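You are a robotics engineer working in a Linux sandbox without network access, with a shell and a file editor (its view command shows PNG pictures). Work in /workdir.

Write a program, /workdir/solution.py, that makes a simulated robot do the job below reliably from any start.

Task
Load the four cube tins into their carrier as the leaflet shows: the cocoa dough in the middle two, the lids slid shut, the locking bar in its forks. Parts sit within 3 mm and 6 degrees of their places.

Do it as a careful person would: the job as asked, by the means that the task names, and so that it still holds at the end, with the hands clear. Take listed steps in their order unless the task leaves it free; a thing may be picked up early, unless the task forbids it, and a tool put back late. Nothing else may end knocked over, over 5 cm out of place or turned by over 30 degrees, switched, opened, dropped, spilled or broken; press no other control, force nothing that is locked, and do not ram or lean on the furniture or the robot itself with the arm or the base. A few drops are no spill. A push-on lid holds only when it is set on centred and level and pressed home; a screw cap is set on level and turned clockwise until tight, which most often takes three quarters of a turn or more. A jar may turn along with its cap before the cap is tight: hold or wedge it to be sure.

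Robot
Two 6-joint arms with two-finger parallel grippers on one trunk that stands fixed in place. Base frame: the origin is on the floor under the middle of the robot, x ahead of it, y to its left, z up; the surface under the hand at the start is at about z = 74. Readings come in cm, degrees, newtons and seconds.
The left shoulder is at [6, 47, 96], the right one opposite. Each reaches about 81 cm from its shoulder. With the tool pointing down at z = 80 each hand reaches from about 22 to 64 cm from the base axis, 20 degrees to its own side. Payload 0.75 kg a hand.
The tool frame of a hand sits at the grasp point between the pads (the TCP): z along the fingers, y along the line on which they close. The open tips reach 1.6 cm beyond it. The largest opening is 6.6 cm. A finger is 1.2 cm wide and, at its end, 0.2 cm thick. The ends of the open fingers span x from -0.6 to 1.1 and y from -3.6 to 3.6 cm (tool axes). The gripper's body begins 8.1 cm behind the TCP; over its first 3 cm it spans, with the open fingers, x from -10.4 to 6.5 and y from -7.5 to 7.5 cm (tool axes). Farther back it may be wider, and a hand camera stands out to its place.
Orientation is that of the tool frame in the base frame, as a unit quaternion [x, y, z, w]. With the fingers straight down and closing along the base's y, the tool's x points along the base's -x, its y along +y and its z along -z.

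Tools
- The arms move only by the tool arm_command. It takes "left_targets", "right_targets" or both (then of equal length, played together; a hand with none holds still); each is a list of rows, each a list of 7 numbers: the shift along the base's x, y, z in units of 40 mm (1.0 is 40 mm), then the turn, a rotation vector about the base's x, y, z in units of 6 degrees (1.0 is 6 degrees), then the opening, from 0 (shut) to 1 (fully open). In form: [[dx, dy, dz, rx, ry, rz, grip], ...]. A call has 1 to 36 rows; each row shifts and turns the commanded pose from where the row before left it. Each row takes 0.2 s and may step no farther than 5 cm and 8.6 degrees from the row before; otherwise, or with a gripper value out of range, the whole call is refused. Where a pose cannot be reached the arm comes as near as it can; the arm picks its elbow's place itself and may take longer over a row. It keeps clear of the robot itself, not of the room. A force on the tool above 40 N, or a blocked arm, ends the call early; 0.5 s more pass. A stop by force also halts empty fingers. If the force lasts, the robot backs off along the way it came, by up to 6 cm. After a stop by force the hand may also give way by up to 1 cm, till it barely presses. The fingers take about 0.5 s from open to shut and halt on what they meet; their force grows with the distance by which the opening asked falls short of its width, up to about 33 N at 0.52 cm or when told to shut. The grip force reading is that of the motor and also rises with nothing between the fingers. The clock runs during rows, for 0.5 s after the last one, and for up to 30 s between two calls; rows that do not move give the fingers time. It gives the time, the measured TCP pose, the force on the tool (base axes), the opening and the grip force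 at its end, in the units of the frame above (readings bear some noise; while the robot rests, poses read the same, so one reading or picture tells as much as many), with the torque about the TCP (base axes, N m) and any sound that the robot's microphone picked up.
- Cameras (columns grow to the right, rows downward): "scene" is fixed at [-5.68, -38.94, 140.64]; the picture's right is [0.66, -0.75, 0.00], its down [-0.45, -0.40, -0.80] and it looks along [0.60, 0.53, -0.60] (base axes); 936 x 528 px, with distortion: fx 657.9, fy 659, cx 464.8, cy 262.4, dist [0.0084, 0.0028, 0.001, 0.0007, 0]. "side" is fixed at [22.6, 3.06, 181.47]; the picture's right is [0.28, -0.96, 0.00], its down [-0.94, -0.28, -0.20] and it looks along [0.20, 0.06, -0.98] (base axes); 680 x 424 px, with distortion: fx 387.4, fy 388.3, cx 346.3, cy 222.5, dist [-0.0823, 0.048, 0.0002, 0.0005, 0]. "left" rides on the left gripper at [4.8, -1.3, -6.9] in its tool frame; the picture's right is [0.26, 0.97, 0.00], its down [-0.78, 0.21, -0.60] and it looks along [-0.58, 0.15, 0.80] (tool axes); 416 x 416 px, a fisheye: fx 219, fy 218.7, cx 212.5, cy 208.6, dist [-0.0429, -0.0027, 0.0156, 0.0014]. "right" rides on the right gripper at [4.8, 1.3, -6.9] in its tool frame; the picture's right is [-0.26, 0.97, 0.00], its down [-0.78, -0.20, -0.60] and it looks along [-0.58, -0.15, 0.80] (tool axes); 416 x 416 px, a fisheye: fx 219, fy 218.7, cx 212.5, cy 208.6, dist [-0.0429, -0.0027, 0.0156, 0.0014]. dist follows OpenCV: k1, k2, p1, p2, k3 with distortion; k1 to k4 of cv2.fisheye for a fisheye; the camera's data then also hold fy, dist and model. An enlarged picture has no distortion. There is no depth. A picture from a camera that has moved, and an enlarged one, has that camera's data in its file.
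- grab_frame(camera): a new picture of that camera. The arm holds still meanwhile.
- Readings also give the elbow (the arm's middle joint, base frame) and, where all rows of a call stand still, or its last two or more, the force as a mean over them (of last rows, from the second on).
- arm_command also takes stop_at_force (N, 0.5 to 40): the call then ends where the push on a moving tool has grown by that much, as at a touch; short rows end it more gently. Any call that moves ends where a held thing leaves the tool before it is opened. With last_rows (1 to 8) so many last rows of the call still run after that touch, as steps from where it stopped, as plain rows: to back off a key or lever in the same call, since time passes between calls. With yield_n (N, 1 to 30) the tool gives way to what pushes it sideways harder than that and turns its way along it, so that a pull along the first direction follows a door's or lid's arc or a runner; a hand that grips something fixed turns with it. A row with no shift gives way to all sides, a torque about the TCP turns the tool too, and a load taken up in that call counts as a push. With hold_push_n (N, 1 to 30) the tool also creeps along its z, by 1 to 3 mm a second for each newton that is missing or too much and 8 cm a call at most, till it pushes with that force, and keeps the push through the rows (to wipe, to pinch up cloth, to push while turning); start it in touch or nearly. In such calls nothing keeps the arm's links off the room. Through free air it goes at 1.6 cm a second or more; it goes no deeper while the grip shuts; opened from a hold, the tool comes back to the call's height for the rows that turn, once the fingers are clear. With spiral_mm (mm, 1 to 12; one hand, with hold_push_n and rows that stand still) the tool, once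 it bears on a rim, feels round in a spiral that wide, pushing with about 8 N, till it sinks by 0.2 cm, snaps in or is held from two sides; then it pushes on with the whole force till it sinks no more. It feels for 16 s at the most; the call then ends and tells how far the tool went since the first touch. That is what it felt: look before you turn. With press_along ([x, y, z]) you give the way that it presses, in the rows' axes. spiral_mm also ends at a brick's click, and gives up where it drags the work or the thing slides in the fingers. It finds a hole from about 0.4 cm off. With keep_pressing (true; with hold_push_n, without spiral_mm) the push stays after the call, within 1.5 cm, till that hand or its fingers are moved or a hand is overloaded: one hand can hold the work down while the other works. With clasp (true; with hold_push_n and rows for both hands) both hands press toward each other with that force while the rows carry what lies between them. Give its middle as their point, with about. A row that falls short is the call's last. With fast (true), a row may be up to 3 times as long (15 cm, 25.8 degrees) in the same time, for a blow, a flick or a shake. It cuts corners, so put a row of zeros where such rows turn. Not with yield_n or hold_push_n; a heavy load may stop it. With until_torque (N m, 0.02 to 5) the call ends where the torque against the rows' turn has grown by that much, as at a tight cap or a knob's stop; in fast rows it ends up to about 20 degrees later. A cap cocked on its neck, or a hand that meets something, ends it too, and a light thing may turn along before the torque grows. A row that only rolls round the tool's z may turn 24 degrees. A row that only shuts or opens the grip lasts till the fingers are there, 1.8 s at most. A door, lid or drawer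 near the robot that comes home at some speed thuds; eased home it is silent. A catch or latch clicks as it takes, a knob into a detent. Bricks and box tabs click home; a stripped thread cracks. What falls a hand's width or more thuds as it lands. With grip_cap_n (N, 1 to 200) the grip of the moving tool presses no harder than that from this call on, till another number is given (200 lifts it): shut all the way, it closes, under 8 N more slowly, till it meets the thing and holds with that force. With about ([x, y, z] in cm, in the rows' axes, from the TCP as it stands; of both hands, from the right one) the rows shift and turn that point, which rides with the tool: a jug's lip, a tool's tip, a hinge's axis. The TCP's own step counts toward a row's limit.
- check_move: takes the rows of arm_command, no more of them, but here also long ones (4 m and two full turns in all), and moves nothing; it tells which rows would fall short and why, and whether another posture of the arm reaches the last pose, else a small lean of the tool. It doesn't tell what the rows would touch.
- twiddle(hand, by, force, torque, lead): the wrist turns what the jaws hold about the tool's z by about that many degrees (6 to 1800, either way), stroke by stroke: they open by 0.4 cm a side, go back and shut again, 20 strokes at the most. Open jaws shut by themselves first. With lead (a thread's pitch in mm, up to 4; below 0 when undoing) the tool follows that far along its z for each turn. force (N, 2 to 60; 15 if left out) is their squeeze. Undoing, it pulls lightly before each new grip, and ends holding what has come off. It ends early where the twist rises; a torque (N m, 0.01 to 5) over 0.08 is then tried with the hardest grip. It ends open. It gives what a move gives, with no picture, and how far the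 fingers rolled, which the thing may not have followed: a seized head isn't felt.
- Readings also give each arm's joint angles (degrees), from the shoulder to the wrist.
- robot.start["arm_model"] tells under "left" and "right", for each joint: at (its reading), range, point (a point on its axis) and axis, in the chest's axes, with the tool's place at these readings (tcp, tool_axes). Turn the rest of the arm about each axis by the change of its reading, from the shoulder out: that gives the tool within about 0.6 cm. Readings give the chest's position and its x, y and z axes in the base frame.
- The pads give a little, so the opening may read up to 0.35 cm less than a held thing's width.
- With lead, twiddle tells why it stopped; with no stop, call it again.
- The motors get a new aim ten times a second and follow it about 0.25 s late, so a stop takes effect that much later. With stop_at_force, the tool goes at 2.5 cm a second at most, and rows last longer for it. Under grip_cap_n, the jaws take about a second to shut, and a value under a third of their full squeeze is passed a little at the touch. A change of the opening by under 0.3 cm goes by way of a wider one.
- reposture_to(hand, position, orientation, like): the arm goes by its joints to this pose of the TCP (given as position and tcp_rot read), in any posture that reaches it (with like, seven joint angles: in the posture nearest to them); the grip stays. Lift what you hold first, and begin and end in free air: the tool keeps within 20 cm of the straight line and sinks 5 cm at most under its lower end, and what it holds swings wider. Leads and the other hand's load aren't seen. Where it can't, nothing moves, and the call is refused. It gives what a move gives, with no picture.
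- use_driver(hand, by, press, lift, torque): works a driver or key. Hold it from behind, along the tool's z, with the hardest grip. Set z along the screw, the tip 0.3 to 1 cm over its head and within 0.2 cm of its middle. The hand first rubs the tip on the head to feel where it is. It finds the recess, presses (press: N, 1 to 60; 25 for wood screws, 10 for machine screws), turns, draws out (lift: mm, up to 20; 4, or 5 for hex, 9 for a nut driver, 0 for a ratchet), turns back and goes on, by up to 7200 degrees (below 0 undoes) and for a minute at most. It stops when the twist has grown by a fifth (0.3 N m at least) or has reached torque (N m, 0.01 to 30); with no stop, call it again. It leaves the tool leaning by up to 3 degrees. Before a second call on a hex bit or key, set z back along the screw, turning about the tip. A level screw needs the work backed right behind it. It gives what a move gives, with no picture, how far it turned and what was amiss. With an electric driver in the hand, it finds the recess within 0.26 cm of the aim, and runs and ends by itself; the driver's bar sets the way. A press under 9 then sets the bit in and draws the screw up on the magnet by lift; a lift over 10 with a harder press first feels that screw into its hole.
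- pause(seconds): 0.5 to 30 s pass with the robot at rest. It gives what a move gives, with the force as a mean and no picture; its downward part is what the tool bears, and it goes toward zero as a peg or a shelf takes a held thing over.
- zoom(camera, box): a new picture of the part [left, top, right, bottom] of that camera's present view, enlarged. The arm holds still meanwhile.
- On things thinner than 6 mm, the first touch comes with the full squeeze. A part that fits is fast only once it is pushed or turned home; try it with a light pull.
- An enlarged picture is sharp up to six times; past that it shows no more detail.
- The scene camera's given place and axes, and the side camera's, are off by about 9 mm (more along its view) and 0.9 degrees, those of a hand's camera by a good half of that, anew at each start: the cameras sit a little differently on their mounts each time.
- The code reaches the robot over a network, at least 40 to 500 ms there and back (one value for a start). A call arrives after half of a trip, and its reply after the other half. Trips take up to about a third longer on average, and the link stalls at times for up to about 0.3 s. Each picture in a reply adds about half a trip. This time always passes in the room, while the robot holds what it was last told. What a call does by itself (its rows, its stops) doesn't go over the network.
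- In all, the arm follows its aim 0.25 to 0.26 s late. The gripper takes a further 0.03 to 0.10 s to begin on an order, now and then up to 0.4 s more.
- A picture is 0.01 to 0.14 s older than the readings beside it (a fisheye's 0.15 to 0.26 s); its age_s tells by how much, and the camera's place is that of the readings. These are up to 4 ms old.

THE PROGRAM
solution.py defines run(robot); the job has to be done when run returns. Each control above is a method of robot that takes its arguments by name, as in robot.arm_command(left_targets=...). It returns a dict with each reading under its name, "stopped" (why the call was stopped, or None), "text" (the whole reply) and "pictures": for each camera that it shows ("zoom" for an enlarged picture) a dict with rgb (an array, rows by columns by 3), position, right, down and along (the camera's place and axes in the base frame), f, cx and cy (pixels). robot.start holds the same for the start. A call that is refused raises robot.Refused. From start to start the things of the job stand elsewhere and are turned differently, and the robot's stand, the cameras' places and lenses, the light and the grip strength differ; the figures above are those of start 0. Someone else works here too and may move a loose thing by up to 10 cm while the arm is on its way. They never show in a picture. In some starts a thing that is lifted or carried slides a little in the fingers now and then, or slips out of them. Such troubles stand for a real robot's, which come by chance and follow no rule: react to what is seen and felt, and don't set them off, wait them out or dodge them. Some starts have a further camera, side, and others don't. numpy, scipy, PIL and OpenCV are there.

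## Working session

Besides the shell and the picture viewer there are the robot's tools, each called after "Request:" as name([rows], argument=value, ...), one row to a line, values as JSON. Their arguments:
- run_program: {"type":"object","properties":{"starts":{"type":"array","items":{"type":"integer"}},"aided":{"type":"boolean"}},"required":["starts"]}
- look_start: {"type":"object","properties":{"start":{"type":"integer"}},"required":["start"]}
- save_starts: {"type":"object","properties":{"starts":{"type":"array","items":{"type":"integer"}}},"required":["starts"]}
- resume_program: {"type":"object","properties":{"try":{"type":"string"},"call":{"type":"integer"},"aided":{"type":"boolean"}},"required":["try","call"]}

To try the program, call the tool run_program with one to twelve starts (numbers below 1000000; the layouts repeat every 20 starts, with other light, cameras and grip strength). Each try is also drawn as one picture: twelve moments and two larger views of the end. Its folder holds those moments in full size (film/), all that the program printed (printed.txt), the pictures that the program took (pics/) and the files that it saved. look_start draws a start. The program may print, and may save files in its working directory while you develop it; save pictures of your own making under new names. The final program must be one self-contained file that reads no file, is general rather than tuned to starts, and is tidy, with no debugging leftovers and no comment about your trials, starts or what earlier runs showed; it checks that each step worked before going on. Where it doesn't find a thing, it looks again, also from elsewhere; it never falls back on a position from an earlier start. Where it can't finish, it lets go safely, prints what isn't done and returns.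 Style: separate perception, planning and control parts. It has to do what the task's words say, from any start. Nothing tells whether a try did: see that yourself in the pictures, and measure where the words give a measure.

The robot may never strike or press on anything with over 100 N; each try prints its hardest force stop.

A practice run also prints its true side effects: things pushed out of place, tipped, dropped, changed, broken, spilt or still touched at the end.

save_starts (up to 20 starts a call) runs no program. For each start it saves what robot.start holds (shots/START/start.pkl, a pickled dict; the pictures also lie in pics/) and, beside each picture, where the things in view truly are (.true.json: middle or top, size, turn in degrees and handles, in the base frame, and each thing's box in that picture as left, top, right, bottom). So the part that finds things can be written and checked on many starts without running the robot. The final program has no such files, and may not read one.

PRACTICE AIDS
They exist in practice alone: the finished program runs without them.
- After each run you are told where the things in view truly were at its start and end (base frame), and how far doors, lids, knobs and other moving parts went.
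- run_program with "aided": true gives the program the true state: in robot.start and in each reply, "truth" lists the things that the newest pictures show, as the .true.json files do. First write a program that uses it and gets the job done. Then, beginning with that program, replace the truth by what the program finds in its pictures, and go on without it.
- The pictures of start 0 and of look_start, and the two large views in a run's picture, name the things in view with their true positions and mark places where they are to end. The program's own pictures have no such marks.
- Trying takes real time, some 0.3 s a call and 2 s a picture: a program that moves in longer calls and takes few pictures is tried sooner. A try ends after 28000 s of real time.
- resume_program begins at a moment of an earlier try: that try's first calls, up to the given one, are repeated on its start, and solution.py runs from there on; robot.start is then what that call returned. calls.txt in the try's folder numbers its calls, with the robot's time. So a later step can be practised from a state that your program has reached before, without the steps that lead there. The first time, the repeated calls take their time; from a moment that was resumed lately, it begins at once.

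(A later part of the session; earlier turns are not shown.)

```bash
cd /workdir && cat src/d1_arm.py src/d2_hand.py
```

```text
# ============================================================================
# Control: one arm, steered through its joints' friction
# ============================================================================

class Setback(Exception):
    """A step did not work out; it may be tried again."""


class Arm:
    """Moves a hand to true poses.

    reading is the pose that the motors report, corrected by the joints' offsets; tool is the true pose, which differs
    from it by the error that the camera last showed.
    A joint rests anywhere within a band round its aim, so each aim is led by half of that band.
    """

    BAND = np.array([0.2, 1.6, 0.9, 0.0, 0.0, 0.0])
    RUN_UP = np.array([0.6, 1.0, 0.8, 1.0, 1.0, 1.0])
    OFFSET_SIZES = np.array([0.6, 0.6, 0.6, 2.5, 2.0, 3.0, 0.7, 0.7, 0.3, 0.3, 0.3, 0.5])
    SIGHT_NOISE = np.array([0.2, 0.2, 0.15, 0.4, 0.4, 0.4])

    def __init__(self, robot, side):
        start = robot.start
        self.robot, self.side = robot, side
        self.kinematics = Kinematics(start["arm_model"][side], pose(start["chest position"], np.array(start["chest axes"]).T))
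        self.offsets, self.usual_error, self.error, self.lead, self.sag = np.zeros((5, 6))
        self.sightings = []
        self.command = self._read(start)
        self.opening = FULL_WIDTH

    def _read(self, reply):
        key = self.side + "_"
        reported = pose(reply[key + "position"], Rotation.from_quat(reply[key + "tcp_rot"]).as_matrix())
        self.motors = self.kinematics.solve(reported, np.array(reply[key + "joint angles"])[self.kinematics.live])
        self.width = reply[key + "width"]
        return reported

    @property
    def joints(self):
        return self.motors + self.offsets

    @property
    def reading(self):
        return self.kinematics.forward(self.joints)

    @property
    def tool(self):
        return offset(self.reading, self.error)

    def calibrate(self, sights):
        """Fit the joints' offsets to the hand's poses as seen from the carrier, and correct the other pictures by them."""
        def expected(motors, values):
            return offset(self.kinematics.forward(motors + values[:6]), values[6:])

        def misses(values):
            seen = [difference(tool, expected(motors, values)) / self.SIGHT_NOISE for motors, tool in self.sightings]
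            return np.r_[values / self.OFFSET_SIZES, np.ravel(seen)]

        self.sightings = (self.sightings + [(sight.motors, sight.tool) for sight in sights if sight.tied])[:8]
        values = optimize.least_squares(misses, np.zeros(12), loss="soft_l1", f_scale=2).x
        self.offsets, self.usual_error, self.error = values[:6], values[6:], values[6:]
        for sight in sights:
            if not sight.tied:
                sight.error = difference(expected(sight.motors, values), sight.reading)

    def eased(self, goal):
        """The goal, tilted about the fingertips as far as the elbow needs to stay bent."""
        tip = apply(goal, TIP)
        axis = unit(np.cross(tip - self.kinematics.shoulder, [0, 0, 1]))
        for _ in range(12):
            lack = 1.3 - self.kinematics.spare_reach(offset(goal, -self.error))
            if lack < 0.02:
                return goal
            goal = tool_at(tip, rotvec(3 * min(lack, 3) * axis) @ goal[:3, :3])
        raise Setback(f"the {self.side} arm is too short for a move")

    def reaches(self, goal, spare=1.8):
        """Whether the hand can come down on the pose with the elbow and the wrist both bent."""
        goal = offset(goal, -self.error)
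        if self.kinematics.spare_reach(goal) < spare:
            return False
        joints = self.kinematics.follow([raised(goal, height) for height in (0, 8)], np.zeros(6))
        return self.kinematics.at_ease(joints) and (joints[:, 4] > 13).all()

    def faces(self, goal):
        """Whether the hand's camera is on the shoulder's side in that pose, as when the wrist is not twisted."""
        return goal[:3, 1] @ unit(np.cross([0, 0, 1], goal[:3, 3] - self.kinematics.shoulder)) > 0.8

    def route(self, start, end, count=25):
        """Poses from start to end: in a straight line, or by the joints where that would wind up the wrist."""
        shares = np.linspace(0, 1, count)
        line = [blend(start, end, share) for share in shares]
        joints = self.kinematics.follow([offset(frame, -self.error) for frame in line], self.joints)
        if abs(joints[-1, 3]) < 100 and np.abs(joints[:, 3]).max() < 135 and np.abs(np.diff(joints[:, 3])).max() < 15:
            return line
        last = self.kinematics.solve(offset(end, -self.error))
        return [offset(self.kinematics.forward(joints[0] + share * (last - joints[0])), self.error) for share in shares]

    def _send(self, rows):
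        rows = [[*map(float, row), self.opening / FULL_WIDTH] for row in rows]
        reply = self.robot.arm_command(**{self.side + "_targets": rows})
        reported = self._read(reply)
        if reply["stopped"]:
            raise Setback(reply["stopped"])
        return reported

    def _play(self, aims):
        """Send the aims as rows, and one more to come to rest."""
        rows = []
        for aim in aims + aims[-1:]:
            distance, angle = apart(aim, self.command)
            count = int(max(distance / 4.5, angle / 8)) + 1
            rows += [difference(aim, self.command) / count / [4, 4, 4, 6, 6, 6]] * count
            self.command = aim
        for first in range(0, len(rows), 36):
            self._send(rows[first:first + 36])

    def settle(self):
        """Take up the commanded pose anew, since a call that was stopped leaves it unknown."""
        self.command = offset(self._send(np.zeros((3, 6))), -self.sag)
        self.lead = np.zeros(6)

    def move(self, *goals, pace=2.5, learn=1.0):
        """Go in straight lines through the goals, pace cm a row. learn is how far the move is to teach the sag."""
        aims, last, joints, lead = [], self.reading, self.joints, self.lead
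        for goal in goals:
            goal = offset(self.eased(goal), -self.error)
            distance, angle = apart(goal, last)
            swing = np.abs(self.kinematics.solve(goal, joints) - joints)[:3].max()
            count = int(max(distance / pace, angle / min(7.0, 4 * pace), swing / 7)) + 1
            for step in range(1, count + 1):
                wanted = self.kinematics.solve(blend(last, goal, step / count), joints)
                lead = np.clip(lead + (wanted - joints) / 0.15, -1, 1)
                joints = wanted
                aims.append(offset(self.kinematics.forward(joints - self.offsets + lead * self.BAND / 2), -self.sag))
            last = goal
        self._play(aims)
        self.lead = lead
        distance, angle = apart(self.reading, last)
        if distance > 4 or angle > 8:
            raise Setback(f"the {self.side} hand did not get where it was sent")
        sag = difference(self.kinematics.forward(self.motors + lead * self.BAND / 2), self.command)
        self.sag = self.sag + learn * (sag - self.sag)

    def arrive(self, goal, way=(0, 0, -1)):
        """Reach the goal with a slow run-up of every joint, so that each trails as it will on the way onward."""
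        goal = self.eased(goal)
        end = offset(goal, -self.error)
        joints = self.kinematics.solve(end, self.joints)
        back = joints - self.kinematics.solve(shifted(end, 0.8 * unit(way)), joints)
        back = np.sign(back + [0.1, -0.3, 0, 0.1, 0.1, 0.1]) * np.clip(np.abs(back), self.RUN_UP, 2.0)
        start = offset(self.kinematics.forward(joints + back), self.error)
        distance = apart(self.tool, goal)[0]
        self.move(start, *(blend(start, goal, share) for share in np.linspace(0, 1, 7)),
                  pace=max(0.8, distance / 8), learn=0.6 if distance < 1 else 1.0)

    def grip(self, opening):
        self.opening = float(np.clip(opening, 0, FULL_WIDTH))
        self._play([self.command])


REST = {"left": pose([36, 42, 98], tool_rotation(0, 10)), "right": pose([36, -30, 100], tool_rotation(20, 10))}
WATCH_POSTS = pose([-17, -12, 17], tool_rotation(25, 52)), pose([-3.5, -20.5, 17], tool_rotation(70, 38))


class Hand(Arm):
    """An arm with its camera: looks, lines up by sight, picks and lets go.

    load is the part in the fingers and hold its pose in the tool frame; way_out leads out of where the hand is engaged.
    """

    def __init__(self, robot, side, world):
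        super().__init__(robot, side)
        self.world = world
        self.mount, self.mount_support = camera_mount(View(robot.start["pictures"][side]), self.reading, self.width)
        self.load = self.hold = self.steady_hold = self.picked_at = None
        self.held_width, self.way_out = 0.0, []

    def fingers(self):
        return [(FINGERS[side], pose([0, side * self.width / 2, 0])) for side in (1, -1)]

    def look(self, other=None):
        """Take a picture, and make sure of the load in it. The other hand may be in view."""
        sight = Sight(View(self.robot.grab_frame(camera=self.side)["pictures"][self.side]), self)
        if other:
            sight.screens += [(shape, inverse(sight.camera()) @ other.tool @ frame) for shape, frame in other.fingers()]
        if self.load:
            self.load.put(self.tool @ self.hold)
            self.hold, support, slid = sight.grasped(self.load.kind, self.steady_hold, self.world.around(self.load))
            if self.width < 0.6 * self.held_width or support < 0.3:
                part, self.load = self.load, None
                raise Setback(f"the {part.kind.name} slipped out of the fingers")
            if slid:
                self.steady_hold = self.hold
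            sight.screens.append((self.load.kind.shape, inverse(self.mount) @ self.hold))
        return sight

    def track(self, part):
        """Look at a part and correct where it and the hand are taken to be."""
        sight, part, spread = self.look(), part.root, Spread()
        if part.kind is BAR:  # its edges tell little of the hand's height, and nothing of the place along it
            spread, beside = Spread(y=0.03), self.world.locate(sight, self.world.carrier, Spread(0.8, 0.8, lean=1.5))
            if beside.support > SURE and beside.shown > 0.3:
                sight.error, spread = beside.error, Spread(y=0.03, lean=0.3, height=0.05)
        fix = self.world.locate(sight, part, spread, self.load)
        if fix.support < 1.1 * SURE:
            wider = spread._replace(x=2 * spread.x, y=2 * spread.y, lean=2 * spread.lean)
            fix = max(fix, self.world.locate(sight, part, wider, self.load), key=lambda other: other.support + 0.05 * (other is fix))
        doubtful = part.kind is CARRIER and fix.support < 1.1 * SURE
        if fix.support < (0.38 if part.kind is BAR else 0.5) or (doubtful and self.world.has_shifted(sight, fix)):
            raise Setback(f"the {part.kind.name} is not where it was")
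        part.put(fix.frame)
        self.error = sight.error = fix.error
        return sight

    def look_round(self, point):
        """Pictures of a spot on the table from three sides."""
        heading = angle_about(np.eye(3)[2], np.eye(3)[0], point - self.kinematics.shoulder)
        excess = max(0, abreast(point, self.kinematics.shoulder) - 62)
        over, sights = pose([*point[:2], TABLE_Z + 15], rot_z(heading)) @ pose([-0.6 * excess, 0, 0]), []
        for aside in ([-7, 0, 0], [1, -11, 0], [1, 11, 0]):
            self.travel(over @ pose(aside, tool_rotation(0, 5)))
            sights.append(self.look())
        return sights

    def watch(self, other):
        """Pictures of the other hand's work at the carrier, tied to where that hand takes the carrier to be."""
        carrier, sights = self.world.carrier, []
        for post in sorted((carrier.frame @ post for post in WATCH_POSTS), key=lambda post: apart(post, self.tool)[0]):
            if apart(post, self.tool)[0] > 3:
                self.travel(post)
            sight = self.look(other)
            fix = max((self.world.locate(sight, carrier, Spread(size, size, 3.0, size + 0.3)) for size in (0.5, 1.2, 2.0)),
                      key=lambda fix: fix.support)
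            if fix.support < 0.5:
                raise Setback(f"the {self.side} camera does not see the carrier")
            sight.tie(fix, carrier.frame)
            self.calibrate([sight])
            sights.append(sight)
        return sights

    def placing(self, frame):
        """The tool pose that brings the load to the frame; a load that has swung may be left leaning a little."""
        for lean in range(6):
            tool = frame @ pose(rotation=rotvec(-lean * self.hold[1, :3])) @ inverse(self.hold)
            if self.kinematics.spare_reach(raised(offset(tool, -self.error), 4)) > 0.7:
                return tool
        raise Setback(f"the {self.load.kind.name} has turned too far in the fingers")

    def travel(self, goal):
        """Go to the goal over everything that stands between. A load goes gently and no higher than it must."""
        body = hand_points(self.width)
        if self.load:
            body = np.vstack([body, apply(self.hold, self.load.kind.shape.middles)])
        parts, gap = self.world.parts(self.load), 1.6 if self.load else 3.5
        path = self.route(self.eased(self.tool), self.eased(goal))
        lack = ndimage.maximum_filter1d([gap - headroom(apply(frame, body), parts, 2.0) for frame in path], 5)
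        places = np.array([frame[:2, 3] for frame in path])
        lack = (lack - np.linalg.norm(places[:, None] - places, axis=2)).max(1).clip(0)
        stride = 4 if np.dot(apart(path[0], path[-1]), [1, 0.3]) < 15 else 2
        self.move(*map(raised, path[::stride], lack[::stride]), goal, pace=1.8 if self.load else 4.0)

    def line_up(self, part, aim, within, way=(0, 0, -1)):
        """Bring the tool to the pose that aim() works out anew after each look at the part."""
        self.travel(raised(aim(), 2.5))
        self.track(part)
        for attempt in range(7):
            self.arrive(aim() if attempt else raised(aim(), 0.3), way)
            self.track(part)
            miss = difference(self.tool, self.eased(aim()))
            if np.linalg.norm(miss * [1, 1, 0.3, 0.09, 0.06, 0.06]) < within * (1 + 0.2 * attempt):
                return
        raise Setback(f"the {self.side} hand does not line up with the {part.kind.name}")

    def lower(self, part, aim, height, within, depth, focus=(0, 0, 0)):
        """Come down on aim() from a height. If that ends off, go up and come down again, allowing for the miss.

        The miss is that of the fingertips, or of the load's point focus.
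        """
        self.line_up(part, lambda: raised(aim(), height), 0.18)
        allowance = np.zeros(3)
        for attempt in range(6):
            self.move(shifted(aim(), allowance), pace=0.5, learn=0)
            self.track(part)
            miss = apply(self.tool - aim(), apply(self.hold, focus) if self.load else TIP)
            if np.linalg.norm(miss[:2]) < within * (1 + 0.2 * attempt) and miss[2] < depth * (1 + 0.3 * attempt):
                return
            allowance -= np.clip(miss, -0.3, 0.3) * (0.8 if attempt == 0 else 0.5)
            self.move(raised(self.tool, height - miss[2]), pace=0.8, learn=0)
            self.arrive(shifted(raised(aim(), height), allowance * [1, 1, 0]))
        raise Setback(f"the {self.side} hand does not come down true on the {part.kind.name}")

    def drag(self, shift):
        """Inch the fingertips sideways while they bear on something."""
        goal = apply(self.tool, TIP) + shift
        for _ in range(25):
            miss = (goal - apply(self.tool, TIP)) * [1, 1, 0]
            if np.linalg.norm(miss) < 0.06:
                return
            self._play([shifted(self.command, np.clip(0.6 * miss, -0.15, 0.15))])

    def touch_down(self, part, aim):
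        """Line up over aim(), and inch down till the hand no longer follows."""
        self.line_up(part, lambda: raised(aim(), 1.3), 0.25)
        heights = [np.inf] * 3
        for _ in range(22):
            self._play([raised(self.command, -0.15)])
            heights.append(self.tool[2, 3] - self.eased(aim())[2, 3])
            if heights[-1] < 0.9 and heights[-4] - heights[-1] < 0.14:
                return
        raise Setback(f"the fingertips meet nothing at the {part.kind.name}")

    def press_on(self, part, spot, rotation):
        """Bear with the shut fingertips on a spot of a part."""
        self.grip(0)
        self.touch_down(part, lambda: fingertips_on(apply(part.frame, spot), rotation))

    def close_on(self, part, grasp):
        self.move(self.tool, learn=0)
        self.grip(0)
        if not max(grasp.width - 0.6, 0.3 * grasp.width) < self.width < grasp.width + 0.3:
            raise Setback(f"the fingers did not close on the {part.kind.name}")

    def seize(self, part, grasp):
        """Come down round a part and close on it. For a bar flat on the table, the fingertips feel for the table."""
        self.grip(grasp.opening)
        if part.kind is BAR and part.middle[2] < TABLE_Z + BAR_WIDTH:
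            self.touch_down(part, lambda: part.frame @ grasp.tool)
        else:
            self.lower(part, lambda: part.frame @ grasp.tool, grasp.depth + 0.5, 0.35, 0.35)
        self.close_on(part, grasp)

    def take_up(self, part, grasp):
        hold = inverse(self.tool) @ part.frame
        hold[1, 3] -= apply(hold @ grasp.tool, TIP)[1]
        self.load, self.held_width, self.picked_at, self.way_out = part, self.width, part.frame, []
        self.hold = self.steady_hold = hold @ grasp.tipping

    def pick(self, part, grasp):
        part.sound = False
        self.seize(part, grasp)
        self.take_up(part, grasp)
        self.move(raised(self.tool, 2.0), pace=0.8)
        self.look()
        self.steady_hold = self.hold

    def take_from(self, other, grasp):
        """Take over what the other hand holds out."""
        def short_of(back):
            return part.frame @ grasp.tool @ pose([0, 0, -back])

        part = other.load
        other.look()
        part.put(other.tool @ other.hold)
        self.grip(grasp.opening + 1.5)
        self.move(short_of(12), short_of(7))
        self.way_out = [short_of(12)]
        for back in (4.5, 2.5, 1.0):
            self.arrive(short_of(back), self.tool[:3, 2])
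            frame, support = gauge(part, [0.8, 0.1, 0.8, 2, 2, 2], [self.look(other)], [])
            if support < 0.4:
                raise Setback(f"the {self.side} camera does not see the {part.kind.name}")
            part.put(frame)
        self.move(short_of(0), pace=0.5, learn=0)
        self.close_on(part, grasp)
        self.take_up(part, grasp)
        other.load, other.way_out = None, [other.tool @ pose([0, 0, -12])]
        other.withdraw()

    def slide(self, part, grasp, shift, lift=0.0):
        """Draw a part along by the shift, a pose in its own frame."""
        self.seize(part, grasp)
        place = part.frame @ shift
        self.move(raised(place @ inverse(part.frame) @ self.tool, lift), pace=0.3, learn=0)
        part.put(place, part.base)
        self.let_go(1.5, (0, 0, 6.0))

    def let_go(self, gap, away=(0, 0, 4.0)):
        """Open by the gap and withdraw."""
        self.load, self.way_out = None, []
        self.grip(self.width + gap)
        if gap < 0.6 and self.width < self.opening - 0.1:
            self.grip(self.opening - 0.35)
        self.move(raised(self.tool, 2.5), shifted(self.tool, away), pace=0.8)

    def set_down(self, place):
        part = self.load
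        self.travel(raised(place @ inverse(self.hold), 2.5))
        self.look()
        self.arrive(raised(place @ inverse(self.hold), 1.2))
        self.move(raised(place @ inverse(self.hold), -0.1), pace=0.5, learn=0)
        part.put(place)
        self.let_go(2.0)

    def withdraw(self):
        """Put back what the hand holds, and bring it clear."""
        self.settle()
        if self.load:
            self.look()
        elif self.opening < self.width - 0.1:
            self.grip(self.width + (2.0 if self.way_out else 0.8))
        while self.way_out:
            self.move(self.way_out.pop(), pace=0.4, learn=0)
        if self.load:
            self.set_down(choose_parking(self, self.world))
        self.move(raised(self.tool, max(0, TABLE_Z + 14 - self.tool[2, 3])), pace=1.5)
        self.travel(REST[self.side])
        self.grip(FULL_WIDTH)
```

```bash
cd /workdir && cat src/b4_survey.py hook.py; cat sb lg
```

```text
# ----------------------------------------------------------------------------
# The whole table, from several pictures
# ----------------------------------------------------------------------------

STOCK = {TIN: 4, PLAIN: 2, COCOA: 2, LID: 4, BAR: 1}
TABLE_CELL = 0.5
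TABLE_GRID = np.stack(np.meshgrid(np.arange(24, 80, TABLE_CELL), np.arange(-32, 76, TABLE_CELL), [TABLE_Z],
                                  indexing="ij"), -1)[:, :, 0]


class World:
    """What is known of the table: the carrier, the parts in it, the loose parts, and where the wood is bare.

    gone holds the last known poses of parts that are no longer seen there.
    """

    def __init__(self):
        self.carrier = None
        self.loaded, self.loose, self.gone = [], [], []
        self.room = None

    def parts(self, *but):
        return [part for part in [self.carrier, *self.loaded, *self.loose] if part not in but]

    def assembly(self):
        """The carrier with the tins and lids in it, as one thing to look for."""
        shape = CARRIER.shape
        for part in self.loaded:
            if part.kind in (TIN, LID) and part.sound:
                shape = shape.joined(part.kind.shape, inverse(self.carrier.frame) @ part.frame)
        level = POCKET_TOP if len(self.loaded) < 3 else POCKETS[0][2, 3] + TIN_HEIGHT
        return Kind(CARRIER.name, shape, level, 0, 180, (0, 180))

    def lookalikes(self):
        """The carrier's pose shifted by one pocket either way, where it would look much the same."""
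        return [self.carrier.frame @ pose([0, side * POCKET_PITCH, 0]) for side in (1, -1)]

    def has_shifted(self, sight, fix):
        return any(sight.locate(fix.kind, guess, Spread(1.0, 1.0)).support > fix.support + 0.06 for guess in self.lookalikes())

    def around(self, part, *but):
        """The parts that may hide some of this one, save those that count as one with it."""
        return [other for other in self.parts(part, *but) if not (other.root is part and other.sound)
                and abreast(other.middle, part.middle) < other.kind.radius + part.kind.radius + 5]

    def spare(self, kind):
        """The loose parts of a kind that may be taken next: one that has fallen comes first, as it may be in the way."""
        parts = [part for part in self.loose if part.kind is kind]
        return [part for part in parts if not part.sound] or parts

    def upright(self, kind):
        return [part for part in self.spare(kind) if kind.pitch_of(part.frame) == 0]

    def locate(self, sight, part, spread, *but):
        return sight.locate(self.assembly() if part is self.carrier else part.kind, part.frame, spread, self.around(part, *but))

    def fit_in(self, part, base, seat):
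        along = apply(inverse(base.frame @ seat), part.middle)[0] * (part.kind is LID)
        part.base, part.local, part.seat, part.sound = base, shifted(seat, [along, 0, 0]), seat, False
        self.loose.remove(part)
        self.loaded.append(part)

    def take_out(self, part):
        part.put(part.frame)
        self.loaded.remove(part)
        self.loose.append(part)

    def measure(self, part, spread, sights):
        """How far a part that has been put in lies from its seat, in the seat's axes; None if it is not seen."""
        frame, support = gauge(part, spread, sights, self.around(part))
        if support < 0.5:
            return None
        part.put(frame, part.base)
        return difference(part.local, part.seat)

    def missing(self):
        known = [part.kind for part in self.loaded + self.loose]
        return [kind for kind, count in STOCK.items() if known.count(kind) < count]

    def spot_carrier(self, sights):
        """The pictures of one hand that show the carrier, each with its fix. The hand's lean need not be known."""
        assembly = self.assembly()
        guesses = [self.carrier.frame, *self.lookalikes()] if self.carrier else []
        fixes = [sight.locate(assembly, guess, Spread(1.5, 1.5, 3.0, 1.5)) for sight in sights for guess in guesses]
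        if not any(fix.support > 1.15 * SURE and fix.shown > 0.7 for fix in fixes):
            for sight in sights:
                fixes += sight.find(assembly, self.carrier.frame[:3, 3] if self.carrier else below(sight), 22, 0, 30, 3, 3.0)
        best = max(fixes, key=lambda fix: fix.support * (3 + fix.shown), default=None)
        if best is None or best.support < SURE:
            return []
        seen = []
        for sight in sights:
            sight.error = best.error
            fix = max([sight.locate(assembly, best.frame, Spread(1.5, 1.5, 2.0, 1.1)),
                       *sight.find(assembly, best.frame[:3, 3], 3.5, yaw_of(best.frame), 3, 1, 1.1)], key=lambda fix: fix.support)
            if fix.support > 0.88 * best.support and fix.shown > 0.3:
                seen.append((sight, fix))
        return seen

    def anchor(self, sights):
        """Place the carrier so that the hand's path as seen from it matches the path as read, and tie the pictures to it."""
        seen = self.spot_carrier(sights)
        while len(seen) > 1:
            read = np.array([sight.tool[:2, 3] for sight, _ in seen]) @ [1, 1j]
            local = np.array([(inverse(fix.frame) @ sight.tool)[:2, 3] for sight, fix in seen]) @ [1, 1j]
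            turn = np.angle(np.vdot(local - local.mean(), read - read.mean()))
            origins = read - local * np.exp(1j * turn)
            misses = np.abs(origins - origins.mean())
            if misses.max() < 0.9:
                self.carrier = self.carrier or Part(CARRIER, None)
                self.carrier.put(pose([origins.mean().real, origins.mean().imag, TABLE_Z], rot_z(np.degrees(turn))))
                return self.align(seen)
            del seen[misses.argmax()]
        return False

    def align(self, seen):
        for sight, fix in seen:
            sight.tie(fix, self.carrier.frame)
        return bool(seen)

    def find_upright(self, sights):
        """Find the loose parts that stand upright. Tall ones come first, since what they cover cannot be another part."""
        self.loose = []
        for kind in self.missing():
            rivals = []
            for sight in sights:
                rivals += sight.find(kind, below(sight) + [0, 0, TRAY_FLOOR * (kind in ROLLS)], 20, 0, 180,
                                     STOCK[kind] + 1, 0.3, self.parts())
            if kind is BAR:
                self.map_room(sights)
                rivals = [self.cross_check(fix, sights) for fix in rivals if fix.support > 0.8 * SURE and self.stands_free(fix)]
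            for fix in sorted(rivals, key=lambda fix: -fix.support * (0.5 + fix.shown)):
                alone = all(apart(fix.frame, part.frame)[0] > 3 for part in self.loose + self.loaded)
                if fix.support > SURE and fix.shown > 0.6 and alone and kind in self.missing():
                    self.loose.append(Part(kind, fix.frame))

    def take_stock(self, sights):
        """Keep the loose parts that still stand where they stood. For the others, give guesses worth a closer look."""
        def among(part, parts):
            return part.sound and any(other.sound and other.kind is part.kind and abreast(part.middle, other.middle) < 2.5
                                      for other in parts)

        former = self.loose + self.gone
        self.find_upright(sights)
        new = [part for part in self.loose if former and not among(part, former)]
        self.loose = [part for part in self.loose if part not in new]
        self.gone = [part for part in former if part.kind in self.missing() and not among(part, self.loose)]
        blots = [Part(kind, pose(blot)) for kind in self.missing() if kind.tint for blot in self.blots(kind, sights)[:2]]
        return sorted(new + blots[:1] + self.gone + blots[1:], key=lambda part: part.sound or part.kind is not BAR)

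    def blots(self, kind, sights):
        """Points at which the pictures have the kind's tint though no known part is there, the clearest first."""
        grid = TABLE_GRID + [0, 0, 2.0]
        votes = np.array([sight.stain(kind, grid, self.parts()) for sight in sights])
        score = ndimage.gaussian_filter((votes.sum(0) / (np.abs(votes).sum(0) + 0.5)).clip(0), 0.7 * kind.radius / TABLE_CELL)
        peaks = (score == ndimage.maximum_filter(score, 9)) & (score > 0.15)
        return grid[peaks][np.argsort(-score[peaks])]

    def add_stray(self, guess, sights):
        """Make out a part near the guess in close pictures, and take it into the stock."""
        kind, yaw = guess.kind, yaw_of(guess.frame)
        if kind is BAR:
            points = guess.middle + box([-2, 0, 2], [-3, -1.5, 0, 1.5, 3], [0]) @ rot_z(yaw).T
        else:
            points = [guess.middle] + [blot for blot in self.blots(kind, sights) if abreast(blot, guess.middle) < 5][:2]
        frame, support = make_out(kind, points, yaw, sights, self.around(guess))
        part, pitch = Part(kind, frame, False), kind.pitch_of(frame)
        level = kind.resting(part.middle, TABLE_Z + TRAY_FLOOR / 2 * (kind in ROLLS), rot_z(yaw_of(frame)) @ rot_y(pitch))
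        if abs(level[2, 3] - frame[2, 3]) < 0.7 and apart(level, frame)[1] < (1.8 if kind is BAR else 5):
            part = Part(kind, level, pitch == 0)
        alone = all(abreast(part.middle, other.middle) > 2.5 for other in self.parts() if other.kind is kind)
        if alone and support > (0.58 if kind is BAR else 0.5):
            self.loose.append(part)

    def map_room(self, sights):
        votes = np.array([sight.bareness(TABLE_GRID, self.parts()) for sight in sights])
        covered = ground(TABLE_GRID.reshape(-1, 3), [self.carrier], 0.8).reshape(votes.shape[1:]) > TABLE_Z
        bare = covered | (votes.any(0) & (2 * (votes == 3).sum(0) >= (votes == 2).sum(0)))
        self.room = TABLE_CELL * ndimage.distance_transform_edt(np.pad(ndimage.median_filter(bare, 5)[1:-1, 1:-1], 1))

    def room_at(self, points):
        """How far the points are from anything on the table that is not a part of the job."""
        return ndimage.map_coordinates(self.room, ((points - TABLE_GRID[0, 0])[:, :2] / TABLE_CELL).T, order=1)

    def stands_free(self, fix):
        points = apply(fix.frame, fix.kind.shape.middles)
        return np.median(self.room_at(points)) > 0.9 and np.median(ground(points, self.parts(), 0.4)) <= TABLE_Z

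    def cross_check(self, fix, sights):
        """Fit a part anew to all the pictures that show most of it."""
        def frame_of(values):
            return fix.frame @ pose([values[0], values[1], 0], rot_z(values[2]))

        looks = [(sight.view, lambda values, sight=sight: inverse(sight.camera()) @ frame_of(values),
                  sight.screens + sight.nearby(self.parts())) for sight in sights]
        shares = [sight.share_shown(fix.kind, look[1](np.zeros(3)), look[2]) for sight, look in zip(sights, looks)]
        looks = [look for look, share in zip(looks, shares) if share >= 0.7 * max(shares)]
        values, support = search(fix.kind.shape, looks, [0.3, 1.5, 1.0], rivals=2)
        return fix._replace(frame=frame_of(values), support=support, shown=max(shares))


def below(sight):
    """The middle of the stretch of table that a survey picture shows."""
    return np.r_[sight.reading[:2, 3] + [3, 0], TABLE_Z]


# ---- development harness ----
import pickle, time, traceback, json, os, sys
sys.path.insert(0,'/workdir')
import dev as _dev
from PIL import Image as _Image
np.set_printoptions(precision=2,suppress=True,linewidth=220,floatmode='fixed')
_K={k.name:k for k in (CARRIER,TIN,LID,PLAIN,COCOA,BAR)}
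_OBJ={**{n:k for n,k in _K.items()},**{n+'.shape':k.shape for n,k in _K.items()},'F1':FINGERS[1],'F-1':FINGERS[-1]}
class _P(pickle.Pickler):
    def persistent_id(s,o):
        if isinstance(o,_Robot): return 'robot'
        if isinstance(o,type) and globals().get(o.__name__) is o and o is not Rotation: return 'class:'+o.__name__
        if isinstance(o,(Kind,Shape)): return next((n for n,k in _OBJ.items() if k is o),None)
def _load(f,robot=None):
    class U(pickle.Unpickler):
        def persistent_load(s,i): return robot if i=='robot' else globals()[i[6:]] if i.startswith('class:') else _OBJ[i]
    return U(open(f,'rb')).load()
_S=dict(n=0,t=0,truth=None,t0=time.time())
def log(*a):
    a=tuple(str(x)[:70] if isinstance(x,Exception) else x for x in a)
    a+=_S.pop('extra',())
    with open('log.txt','a') as f: print(f"[{_S['n']:3d}]",*[round(x,2) if isinstance(x,float) else x for x in a],file=f)
def _true(part,frame=None):
    frame=part.frame if frame is None else frame; key={'plain roll':'plain','cocoa roll':'cocoa','tin':'cube tin'}.get(part.kind.name,part.kind.name)
    c=[t for t in _S['truth'] or [] if key in t['name']]
    return min(c,key=lambda t:np.hypot(*(t['centre'][:2]-frame[:2,3]))) if c else None
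def _rel(h,part):
    a,b=_true(part),_true(h.load,h.tool@h.hold)
    if not(a and b): return ()
    return 'true',apply(inverse(pose([*a['centre'][:2],a['foot_top_z'][0]],rot_z(yaw_of(part.frame)))),np.array(b['centre'])-[0,0,b['size'][2]/2]),b['tilt']
class _Robot:
    def __init__(s,r): s.r=r; s.start=r.start
    def __getattr__(s,name):
        def call(**k):
            r=getattr(s.r,name)(**k); _S['n']+=1; _S['t']=r.get('time_s',_S['t']); _S['last']=r
            if r.get('pictures'):
                _S['pic']=list(r['pictures'].values())[0]
                if r.get('truth'):
                    _S['truth']=r['truth']; open('truth.jsonl','a').write(json.dumps([_S['n'],r['truth']])+'\n')
            if r.get('stopped'): log('STOPPED',r['stopped'][:90],r['left_force'])
            for key in r:
                if 'sound' in key or 'heard' in key: log('SOUND',r[key])
            return r
        return call
def _wrap(cls,name,after):
    f=getattr(cls,name)
    def g(self,*a,**k):
        r=f(self,*a,**k); after(self,r,*a,**k); return r
    setattr(cls,name,g)
def _looked(h,s,*a,**k):
    s.n=_S['n']; s.fixes=[]
    os.makedirs('s',exist_ok=True)
    _P(open(f's/{s.n:03d}.pkl','wb')).dump(dict(pic={k:v for k,v in _S['pic'].items() if k!='rgb'},hand={k:v for k,v in h.__dict__.items() if k not in('kinematics','world')},kin=h.kinematics,parts=(h.world.carrier,h.world.loaded,h.world.loose),truth=_S['truth']))
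    _Image.fromarray(s.view.rgb).save(f's/{s.n:03d}.png')
def _tracked(h,s,part,*a,**k):
    f=next(f for f in s.fixes if f.error is h.error)
    if h.load and h.load.kind is LID and part.kind is CARRIER: part=min((p for p in h.world.loaded if p.kind is TIN),key=lambda p:apart(p.frame,h.tool)[0])
    _P(open(f's/{s.n:03d}.fit','wb')).dump(([(h.load.kind,inverse(h.mount)@h.hold)] if h.load else [])+[(p.kind,inverse(h.tool@h.mount)@p.frame) for p in h.world.parts() if p.root is part.root and p is not h.load])
    log(h.side[0],'track',part.kind.name,'{%.1f %.1f %.1f'%(*part.frame[:2,3],yaw_of(part.frame)),'sh %.2f de'%f.shown,(h.error-h.usual_error)[2:5],'} %.2f'%f.support,
        *(('load',difference(inverse(part.frame)@h.tool@h.hold,np.eye(4)),'%.2f'%getattr(s,'gs',0),*_rel(h,part)) if h.load else ('tip',apply(inverse(part.frame)@h.tool,TIP))))
_wrap(Hand,'look',_looked); _wrap(Hand,'track',_tracked)
_wrap(Sight,'locate',lambda s,r,*a,**k: s.fixes.append(r) if hasattr(s,'fixes') else None)
_gauge=gauge
def gauge(part,spread,sights,others,quick=False):
    r=_gauge(part,spread,sights,others,quick); _S['gs']=r[1]
    if _S.get('making'): return r
    for s in sights: _P(open(f's/{s.n:03d}.fit','wb')).dump([(part.kind,inverse(s.camera())@r[0])]); s.gs=r[1]
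    a=_true(part); b=min((t for t in _S['truth'] or [] if t['name']=='cube tin'),key=lambda t:np.hypot(*(t['centre'][:2]-part.frame[:2,3])),default=None)
    if a and part.kind is BAR and len(sights)==1: log('  offered',difference(r[0],part.frame),'%.2f'%r[1],apply(r[0],BAR.middle)-a['centre'])
    if a and b and part.kind in (LID,PLAIN,COCOA): _S['extra']=('true',rot_z(-yaw_of(part.frame))@(np.array(a['centre'])-b['centre']),a['tilt'])
    return r
def _gr(s,r,kind,hold,*a,**k):
    s.gs=r[1]; d=apply(inverse(r[0]),TIP)-apply(inverse(hold),TIP); t=difference(r[0],hold)[3:]
    if r[2] or r[1]<.45: log('  HOLD',kind.name,'dtip',d,'turn',t,'%.2f'%r[1])
_wrap(Sight,'grasped',_gr)
_wrap(Arm,'grip',lambda h,r,*a,**k: log(h.side[0],'grip',float(a[0]),'->',h.width))
def _wb(job,r):
    h=job.left; log('  bar',r[0],r[1],'%.2f'%_S['gs'],*_rel(h,job.world.carrier))
_wrap(Job,'watch_bar',_wb)
_sb=Job.steer_bar
def _steer(job,ends,*a,**k): log('steer',ends[0],ends[1]); return _sb(job,ends,*a,**k)
Job.steer_bar=_steer
class _Done(Exception): pass
def _next(job,r):
    if r[0].__name__!='prove': _P(open(f'state{_S["n"]}.pkl','wb')).dump((0,job)); log('==',r[0].__name__,len(job.world.loaded),'t',_S['t'],'real',round(time.time()-_S['t0']))
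    if (len(job.world.loaded)>=LAST and r[0].__name__!='prove') or _S['n']>2500: raise _Done
    if r[0].__name__=='turn_over': log('TURN',r[2].side,'lean %.0f -> %.0f tilt %.0f -> %.0f'%(lean_of(r[1].frame),lean_of(r[4]),180-lean_of(r[1].frame@r[3].tool),180-lean_of(r[4]@r[3].tool)),r[4][:2,3])
_wrap(Job,'next_step',_next)
_wrap(Job,'survey',lambda job,r: log('survey missing',[k.name for k in job.world.missing()]))
_make_out=make_out
def make_out(kind,*a):
    _S['making']=1; r=_make_out(kind,*a); _S['making']=0
    for s in a[2]: _P(open(f's/{s.n:03d}.fit','wb')).dump([(kind,inverse(s.camera())@r[0])])
    p=Part(kind,r[0]); t=_true(p)
    log('STRAY',kind.name,p.middle,'lean %.0f sup %.2f'%(lean_of(r[0]),r[1]),*(('true',t['centre'],t['tilt']) if t else ())); return r
import random
def _inject(h,row):
    def cut(rows):
        del h._send
        k=min(row,len(rows)-1); R=[[*map(float,r),0.0] for r in rows[:k]]+[[*map(float,r),min(1,(h.width+1.2)/6.6)] for r in (list(rows[k:k+1])+[np.zeros(6)]*3)[:3]]
        h._read(h.robot.arm_command(**{h.side+'_targets':R})); raise Setback('injected drop')
    h._send=cut
def _picked(h,r,part,grasp):
    rng=_S.setdefault('rng',random.Random(str(h.robot.start['left_position'])))
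    if rng.random()<INJECT.get(part.kind.name.split()[-1],0) and _S.get('drops',0)<INJECT['most'] and _S.get('lastdrop')!=len(h.world.loaded):
        _S['drops']=_S.get('drops',0)+1; _S['lastdrop']=len(h.world.loaded); _inject(h,rng.randint(*INJECT['rows']))
_wrap(Hand,'pick',_picked)
_wrap(Hand,'take_from',lambda h,r,*a: log('TAKEN',h.width))
if INJECT.get('early'):
    Job.next_seat=lambda job:(BAR,job.world.carrier,BAR_SEAT)
    Job.preparation=lambda job,f=Job.preparation: None if _S.get('stood') else f(job)
    _wrap(Hand,'take_from',lambda *a:_S.update(stood=1))
    def lock(*a): raise _Done
    Job.lock=lock
def run(robot):
    robot=_Robot(robot)
    if robot.start['time_s']>0: job=_load(RESUME,robot)[1]; job.surveyed&=not FIRST; _S['n']=int(RESUME.split('state')[-1][:-4])
    else: job=Job(robot)
    try:
        done=job.work(); job.stand_down(); log('== end',done,_S['t'],round(time.time()-_S['t0']))
    except _Done: pass
    except Exception:
        log('EXC',[(f.name,f.lineno) for f in traceback.extract_tb(sys.exc_info()[2])][2:],repr(sys.exc_info()[1])); print(sys.exc_info()[1])
print=lambda *a,_p=print,**k: _p(*a,**k) if k else None
#!/usr/bin/env python3
"""sb runprefix: setbacks per start"""
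import sys,glob,re
for d in sorted(glob.glob('/workdir/runs/'+sys.argv[1]+'*'),key=lambda d:int(d.split('start')[-1])):
    out=[]; step=''
    for l in open(d+'/log.txt'):
        m=re.match(r'\[ *(\d+)\] (.*)',l)
        if not m: continue
        n,t=m[1],m[2]
        if t.startswith('== ') and 'end' not in t: step=t[3:].split(' t ')[0].replace('load_','').replace(' ','')
        if re.search(r'SETBACK|EXC|SOUND|missing \[\x27|== end|NOT DONE|LOST',t): out.append(f"{n} {step}: "+re.sub(r' +',' ',t.replace('SETBACK ','').replace('the ','').replace('survey ',''))[:200])
    print(d.split('_')[-1],' | '.join(out))
#!/usr/bin/env python3
"""lg [run] [from to] : brief log, or full for a range of calls"""
import sys,glob,re
a=sys.argv[1:]; import os; d="/workdir/runs/"+a[0].rstrip("/"); d=d if os.path.isdir(d) else sorted(glob.glob(d+"*"))[-1]
L=[re.sub(r' +',' ',l.rstrip()).replace('[ ','[').replace(' track','') for l in open(d+'/log.txt')]
L=[re.sub(r'(?<![\d])0\.','.',l) for l in L]
print(d[14:])
if len(a)>1:
    n=0
    for l in L:
        m=re.match(r'\[(\d+)\]',l); n=int(m[1]) if m else n
        if int(a[1])<=n<=int(a[2]): print(l if len(a)>3 else re.sub(r'\{.*\} ','',l))
else:
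    k=0; key=lambda l:(l.split('] ',1)[-1].split('{')[0],'load' in l) if '{' in l else None
    for l,m in zip(L,L[1:]+['']):
        k+=1
        if key(l) and key(l)==key(m): continue
        if not re.search(r'grip [1-9]|\^\^|^ File|^ r=f|^ step\(',l): print(re.sub(r'\{.*\}',f'x{k}',l)[:200])
        k=0
```

```bash
cd /workdir && ./sb 041 | cut -c1-900; ls runs | tail -12; ./lg 041_start27 | head -70
```

```text
start27 80 fetch_bar0: injected drop | 86 start_afresh0: bar slipped out of fingers | 139 tin0: tin does not sit right | 177 start_afresh0: there is no tin that hands can take | 222 start_afresh0: there is no tin that hands can take | 267 start_afresh0: there is no tin that hands can take | 312 start_afresh0: there is no tin that hands can take | 357 start_afresh0: there is no tin that hands can take | 402 start_afresh0: there is no tin that hands can take | 410 start_afresh0: == end 0 1380.0 1264
start28 80 fetch_bar0: injected drop | 86 start_afresh0: bar slipped out of fingers | 286 roll6: stopped in row 8 (left hand): held thing left tool; comman | 292 start_afresh6: cocoa roll slipped out of fingers | 519 close_tin10: lid is not where it was | 619 close_tin11: stopped in row 12 (left hand): held thing left tool; comma | 625 start_afresh11: lid slipped out of fingers | 677 close_tin11: stopped in row 8 (left hand): held thing left tool; comman | 683 start_afresh11: lid slipped out of fingers | 752 tow_bar12: bar is not where it was | 786 tow_bar12: bar is not where it was | 820 tow_bar12: bar is not where it was | 854 tow_bar12: bar is not where it was | 888 tow_bar12: bar is not where it was | 922 tow_bar12: bar is not where it was | 956 tow_bar12: bar is not where it was | 990 tow_bar12: bar is not where it was | 1024 tow_bar12: bar is not where it was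 | 1058 tow_bar12: bar 
start29 38 fetch_bar0: injected drop | 44 start_afresh0: bar slipped out of fingers | 528 tow_bar12: stopped in row 16 (left hand): force on tool passed its limit  | 563 tow_bar12: stopped in row 2 (left hand): force on tool passed its limit a | 596 tow_bar12: stopped in row 16 (left hand): force on tool passed its limit  | 631 tow_bar12: left hand did not get where it was sent | 637 start_afresh12: left hand did not get where it was sent | 672 tow_bar12: stopped in row 2 (left hand): force on tool passed its limit a | 707 tow_bar12: stopped in row 3 (left hand): force on tool passed its limit a | 742 tow_bar12: stopped in row 4 (left hand): force on tool passed its limit a | 767 start_afresh12: left hand did not get where it was sent | 792 start_afresh12: left hand did not get where it was sent | 830 tow_bar12: bar is not where it was | 840 tow_bar12: == end 12 2313.3 2046
start30 76 fetch_bar0: injected drop | 82 start_afresh0: bar slipped out of fingers | 162 tin0: tin is not where it was | 777 lock12: == end 13 1522.7 1381
start31 36 fetch_bar0: injected drop | 42 start_afresh0: bar slipped out of fingers | 203 tin3: stopped in row 12 (left hand): held thing left tool; comma | 209 start_afresh3: tin slipped out of fingers | 492 close_tin10: stopped in row 9 (left hand): held thing left tool; comman | 498 start_afresh10: lid slipped out of fingers | 698 lock12: == end 13 1422.7 1379
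start32 76 fetch_bar0: injected drop | 82 start_afresh0: bar slipped out of fingers | 628 tow_bar12: stopped in row 2 (left hand): force on tool passed its limit a | 663 tow_bar12: stopped in row 3 (left hand): force on tool passed its limit a | 698 tow_bar12: stopped in row 2 (left hand): force on tool passed its limit a | 731 tow_bar12: stopped in row 16 (left hand): force on tool passed its limit  | 766 tow_bar12: stopped in row 2 (left hand): force on tool passed its limit a | 800 tow_bar12: bar is not where it was | 806 start_afresh12: left hand did not get where it was sent | 831 start_afresh12: left hand did not get where it was sent | 838 start_afresh12: left hand did not get where it was sent | 863 start_afresh12: left hand did not get where it was sent | 870 start_afresh12: left hand did not get where it was sent | 895 start_afresh12: left hand did not get where it was sent | 9
038_start26
039_start16
039_start18
039_start22
039_start9
040_start22
041_start27
041_start28
041_start29
041_start30
041_start31
041_start32
041_start27
[0] == start_afresh 0 t 0 real 0
[24] survey missing []
[24] == draw_carrier 0 t 56.4 real 115
[33] l carrier x4 .66 tip [.19 .10 .98]
[35] l grip .0 -> 2.07
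[38] == start_afresh 0 t 114.4 real 140
[62] survey missing []
[62] == fetch_bar 0 t 172.7 real 247
[75] l bar x5 .75 tip [.09 .14 1.22]
[77] l grip .0 -> .54
[80] SETBACK injected drop
[80] == start_afresh 0 t 238.2 real 278
[86] HOLD bar dtip [.35 -.18 -.37] turn [3.97 14.14 -3.75] .51
[86] SETBACK the bar slipped out of the fingers
[86] == start_afresh 0 t 247.1 real 283
[116] STRAY bar [67.14 18.73 74.17] lean 90 sup .69 true [67.1, 18.8, 74.6] 75
[117] survey missing []
[117] == load_tin 0 t 370.2 real 412
[124] l tin x3 .69 tip [-.42 -.05 4.50]
[126] l grip .0 -> 5.76
[136] l carrier x4 .64 load [.63 -11.42 1.97 -.15 -1.30 .04] .64 true [.42 -11.42 2.00] 1
[139] l tin x1 .69 tip [-.18 -.22 10.02]
[139] CONFIRM tin [-.13 -1.00 .94 -15.42 -.16 -.31]
[139] SETBACK the tin does not sit right
[139] == start_afresh 0 t 414.7 real 443
[169] STRAY bar [67.12 18.76 74.18] lean 90 sup .69 true [67.1, 18.8, 74.6] 75
[176] STRAY tin [62.84 6.38 77.86] lean 73 sup .66 true [63.0, 6.1, 77.8] 19
[177] survey missing []
[177] SETBACK there is no tin that the hands can take
[177] == start_afresh 0 t 558.5 real 567
[207] STRAY bar [67.17 18.71 74.09] lean 90 sup .67 true [67.1, 18.8, 74.6] 75
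[214] STRAY tin [59.42 -25.56 77.24] lean 162 sup .17 true [63.0, 6.1, 77.8] 19
[221] STRAY tin [62.87 6.45 77.82] lean 74 sup .64 true [63.0, 6.1, 77.8] 19
[222] survey missing []
[222] SETBACK there is no tin that the hands can take
[222] == start_afresh 0 t 719.4 real 695
[252] STRAY bar [67.05 18.74 74.32] lean 90 sup .68 true [67.1, 18.8, 74.6] 75
[259] STRAY tin [56.81 -26.11 77.48] lean 85 sup .18 true [63.0, 6.1, 77.8] 19
[266] STRAY tin [62.89 6.42 77.79] lean 73 sup .65 true [63.0, 6.1, 77.8] 19
[267] survey missing []
[267] SETBACK there is no tin that the hands can take
[267] == start_afresh 0 t 879.8 real 817
[297] STRAY bar [66.99 18.73 74.45] lean 90 sup .63 true [67.1, 18.8, 74.6] 75
[304] STRAY tin [57.77 -25.71 76.45] lean 91 sup .18 true [63.0, 6.1, 77.8] 19
[311] STRAY tin [62.92 6.42 77.76] lean 74 sup .64 true [63.0, 6.1, 77.8] 19
[312] survey missing []
[312] SETBACK there is no tin that the hands can take
[312] == start_afresh 0 t 1042.3 real 956
[342] STRAY bar [67.09 18.69 74.25] lean 90 sup .66 true [67.1, 18.8, 74.6] 75
[349] STRAY tin [57.80 -25.99 77.14] lean 80 sup .17 true [63.0, 6.1, 77.8] 19
[356] STRAY tin [62.91 6.40 77.79] lean 74 sup .63 true [63.0, 6.1, 77.8] 19
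[357] survey missing []
[357] SETBACK there is no tin that the hands can take
[357] == start_afresh 0 t 1200.4 real 1104
[387] STRAY bar [67.11 18.75 74.22] lean 90 sup .65 true [67.1, 18.8, 74.6] 75
[394] STRAY tin [23.46 55.98 77.07] lean 91 sup .11 true [38.6, 41.0, 76.7] 0
[401] STRAY tin [62.88 6.42 77.78] lean 73 sup .63 true [63.0, 6.1, 77.8] 19
[402] survey missing []
[402] SETBACK there is no tin that the hands can take
[410] == end 0 1380.0 1264
```

```bash
cd /workdir && cat lib.py v.py ed.py; ls runs/041_start27 | head -30
```

```text
from dev import *
import time,sys
for f in sorted(glob.glob('/workdir/src/*.py')):
    if 'c_arm0' not in f: exec(compile(open(f).read(),f,'exec'))
np.set_printoptions(precision=2,floatmode='fixed',sign=' ')
KINDS={'tin carrier':CARRIER,'cube tin':TIN,'sliding lid':LID,'frozen plain dough roll':PLAIN,'frozen cocoa dough roll':COCOA,'locking bar':BAR}
fr=lambda t: pose([*t['centre'][:2],t['foot_top_z'][0]],rot_z(t['yaw']+90))
_K={k.name:k for k in (CARRIER,TIN,LID,PLAIN,COCOA,BAR)}
_OBJ={**{n:k for n,k in _K.items()},**{n+'.shape':k.shape for n,k in _K.items()},'F1':FINGERS[1],'F-1':FINGERS[-1]}
def load(f):
    class U(pickle.Unpickler):
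        def persistent_load(s,i): return None if i=='robot' else globals()[i[6:]] if i.startswith('class:') else _OBJ[i]
    return U(open(f,'rb')).load()
def rundir(r): return glob.glob(f'/workdir/runs/{r}*')[0] if not os.path.isdir(f'/workdir/runs/{r}') else f'/workdir/runs/{r}'
def sight(r,n):
    d=load(f'{rundir(r)}/s/{n:03d}.pkl'); d['pic']['rgb']=np.array(Image.open(f'{rundir(r)}/s/{n:03d}.png'))
    h=Hand.__new__(Hand); h.__dict__.update(d['hand']); h.world=W=World(); W.carrier,W.loaded,W.loose=d['parts']
    if W.carrier: W.carrier.local=pose(W.carrier.local[:3,3],rot_z(yaw_of(W.carrier.local)))
    st=start(0); h.kinematics=d.get('kin') or Kinematics(st['arm_model'][h.side],pose(st['chest position'],np.array(st['chest axes']).T))
    if 'motors' not in d['hand']: h.motors,h.offsets=d['hand']['joints'],np.zeros(6)
    S=Sight(View(d['pic']),h); S.reading=d['hand'].get('reading',S.reading)
    h.look=lambda *a,**k: S; h.truth=d['truth']
    return S,h
def survey(f):
    r,ns,errs,C=pickle.load(open(f if '/' in f else f'/workdir/sv/{f}.pkl','rb')); SH=[sight(r,n) for n in ns]; W=SH[4][1].world
    W.carrier=W.carrier or Part(CARRIER,None); W.carrier.put(C)
    for (s,h),e in zip(SH,errs): s.error=e
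    T={(t['name'],*t['centre']):t for s,h in SH for t in h.truth or [] if t['name'] in KINDS}
    return W,[s for s,h in SH],list(T.values())
"""v.py run n... : overlays of load and nearest parts as the program would fit them"""
from lib import *
r=sys.argv[1]; ims=[]; SC=float(os.environ.get('SC',1.5)); CROP=eval(os.environ.get('CROP','(0,0,416,300)'))
for n in map(int,sys.argv[2:]):
    if not os.path.exists(f'{rundir(r)}/s/{n:03d}.pkl'): continue
    S,h=sight(r,n); items=[]; f=f'{rundir(r)}/s/{n:03d}.fit'
    if os.path.exists(f):
        for k,T in load(f): items.append((k.shape,T,(0,255,0) if not items else (0,200,255)))
    elif h.load:
        hold,sup,_=S.grasped(h.load.kind,h.hold); items.append((h.load.kind.shape,inverse(h.mount)@hold))
    if os.environ.get('RAW'): items=[]
    g=float(os.environ.get('G',.7)); S.view.rgb=(255*(S.view.rgb/255)**g).astype(np.uint8)
    a,b,c,d=(int(x*SC) for x in CROP); im=draw(S.view,items,SC)[b:d,a:c].copy(); cv2.putText(im,str(n),(3,16),0,.55,(255,0,255),2); ims.append(im)
mont(ims,'pics/a.png',int(os.environ.get('C',3)))
import re,sys
def sub(f,old,new,count=1):
    p=f'/workdir/src/{f}.py' if not f.endswith('.py') else '/workdir/'+f; s=open(p).read()
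    assert s.count(old)>=1,(f,old[:60]); assert count!=1 or s.count(old)==1,('many',f,old[:60])
    open(p,'w').write(s.replace(old,new))
def fn(f,name,new):
    """replace a def (or class) by name with new text ('' deletes)"""
    p=f'/workdir/src/{f}.py' if not f.endswith('.py') else '/workdir/'+f; L=open(p).read().split('\n')
    idx=[i for i,l in enumerate(L) if re.match(r'\s*(def|class) '+name+r'\b',l)]; assert len(idx)==1,(name,idx)
    i=idx[0]; ind=len(L[i])-len(L[i].lstrip()); j=i+1
    while j<len(L) and (not L[j].strip() or len(L[j])-len(L[j].lstrip())>ind): j+=1
    k=j
    while not L[k-1].strip(): k-=1
    new=new.strip('\n')
    open(p,'w').write('\n'.join(L[:i]+(new.split('\n')+L[k:] if new else L[j:])))
calls.txt
film
film.png
log.txt
pics
printed.txt
s
solution.py
state0.pkl
state117.pkl
state139.pkl
state177.pkl
state222.pkl
state24.pkl
state267.pkl
state312.pkl
state357.pkl
state38.pkl
state62.pkl
state80.pkl
state86.pkl
truth.jsonl
```

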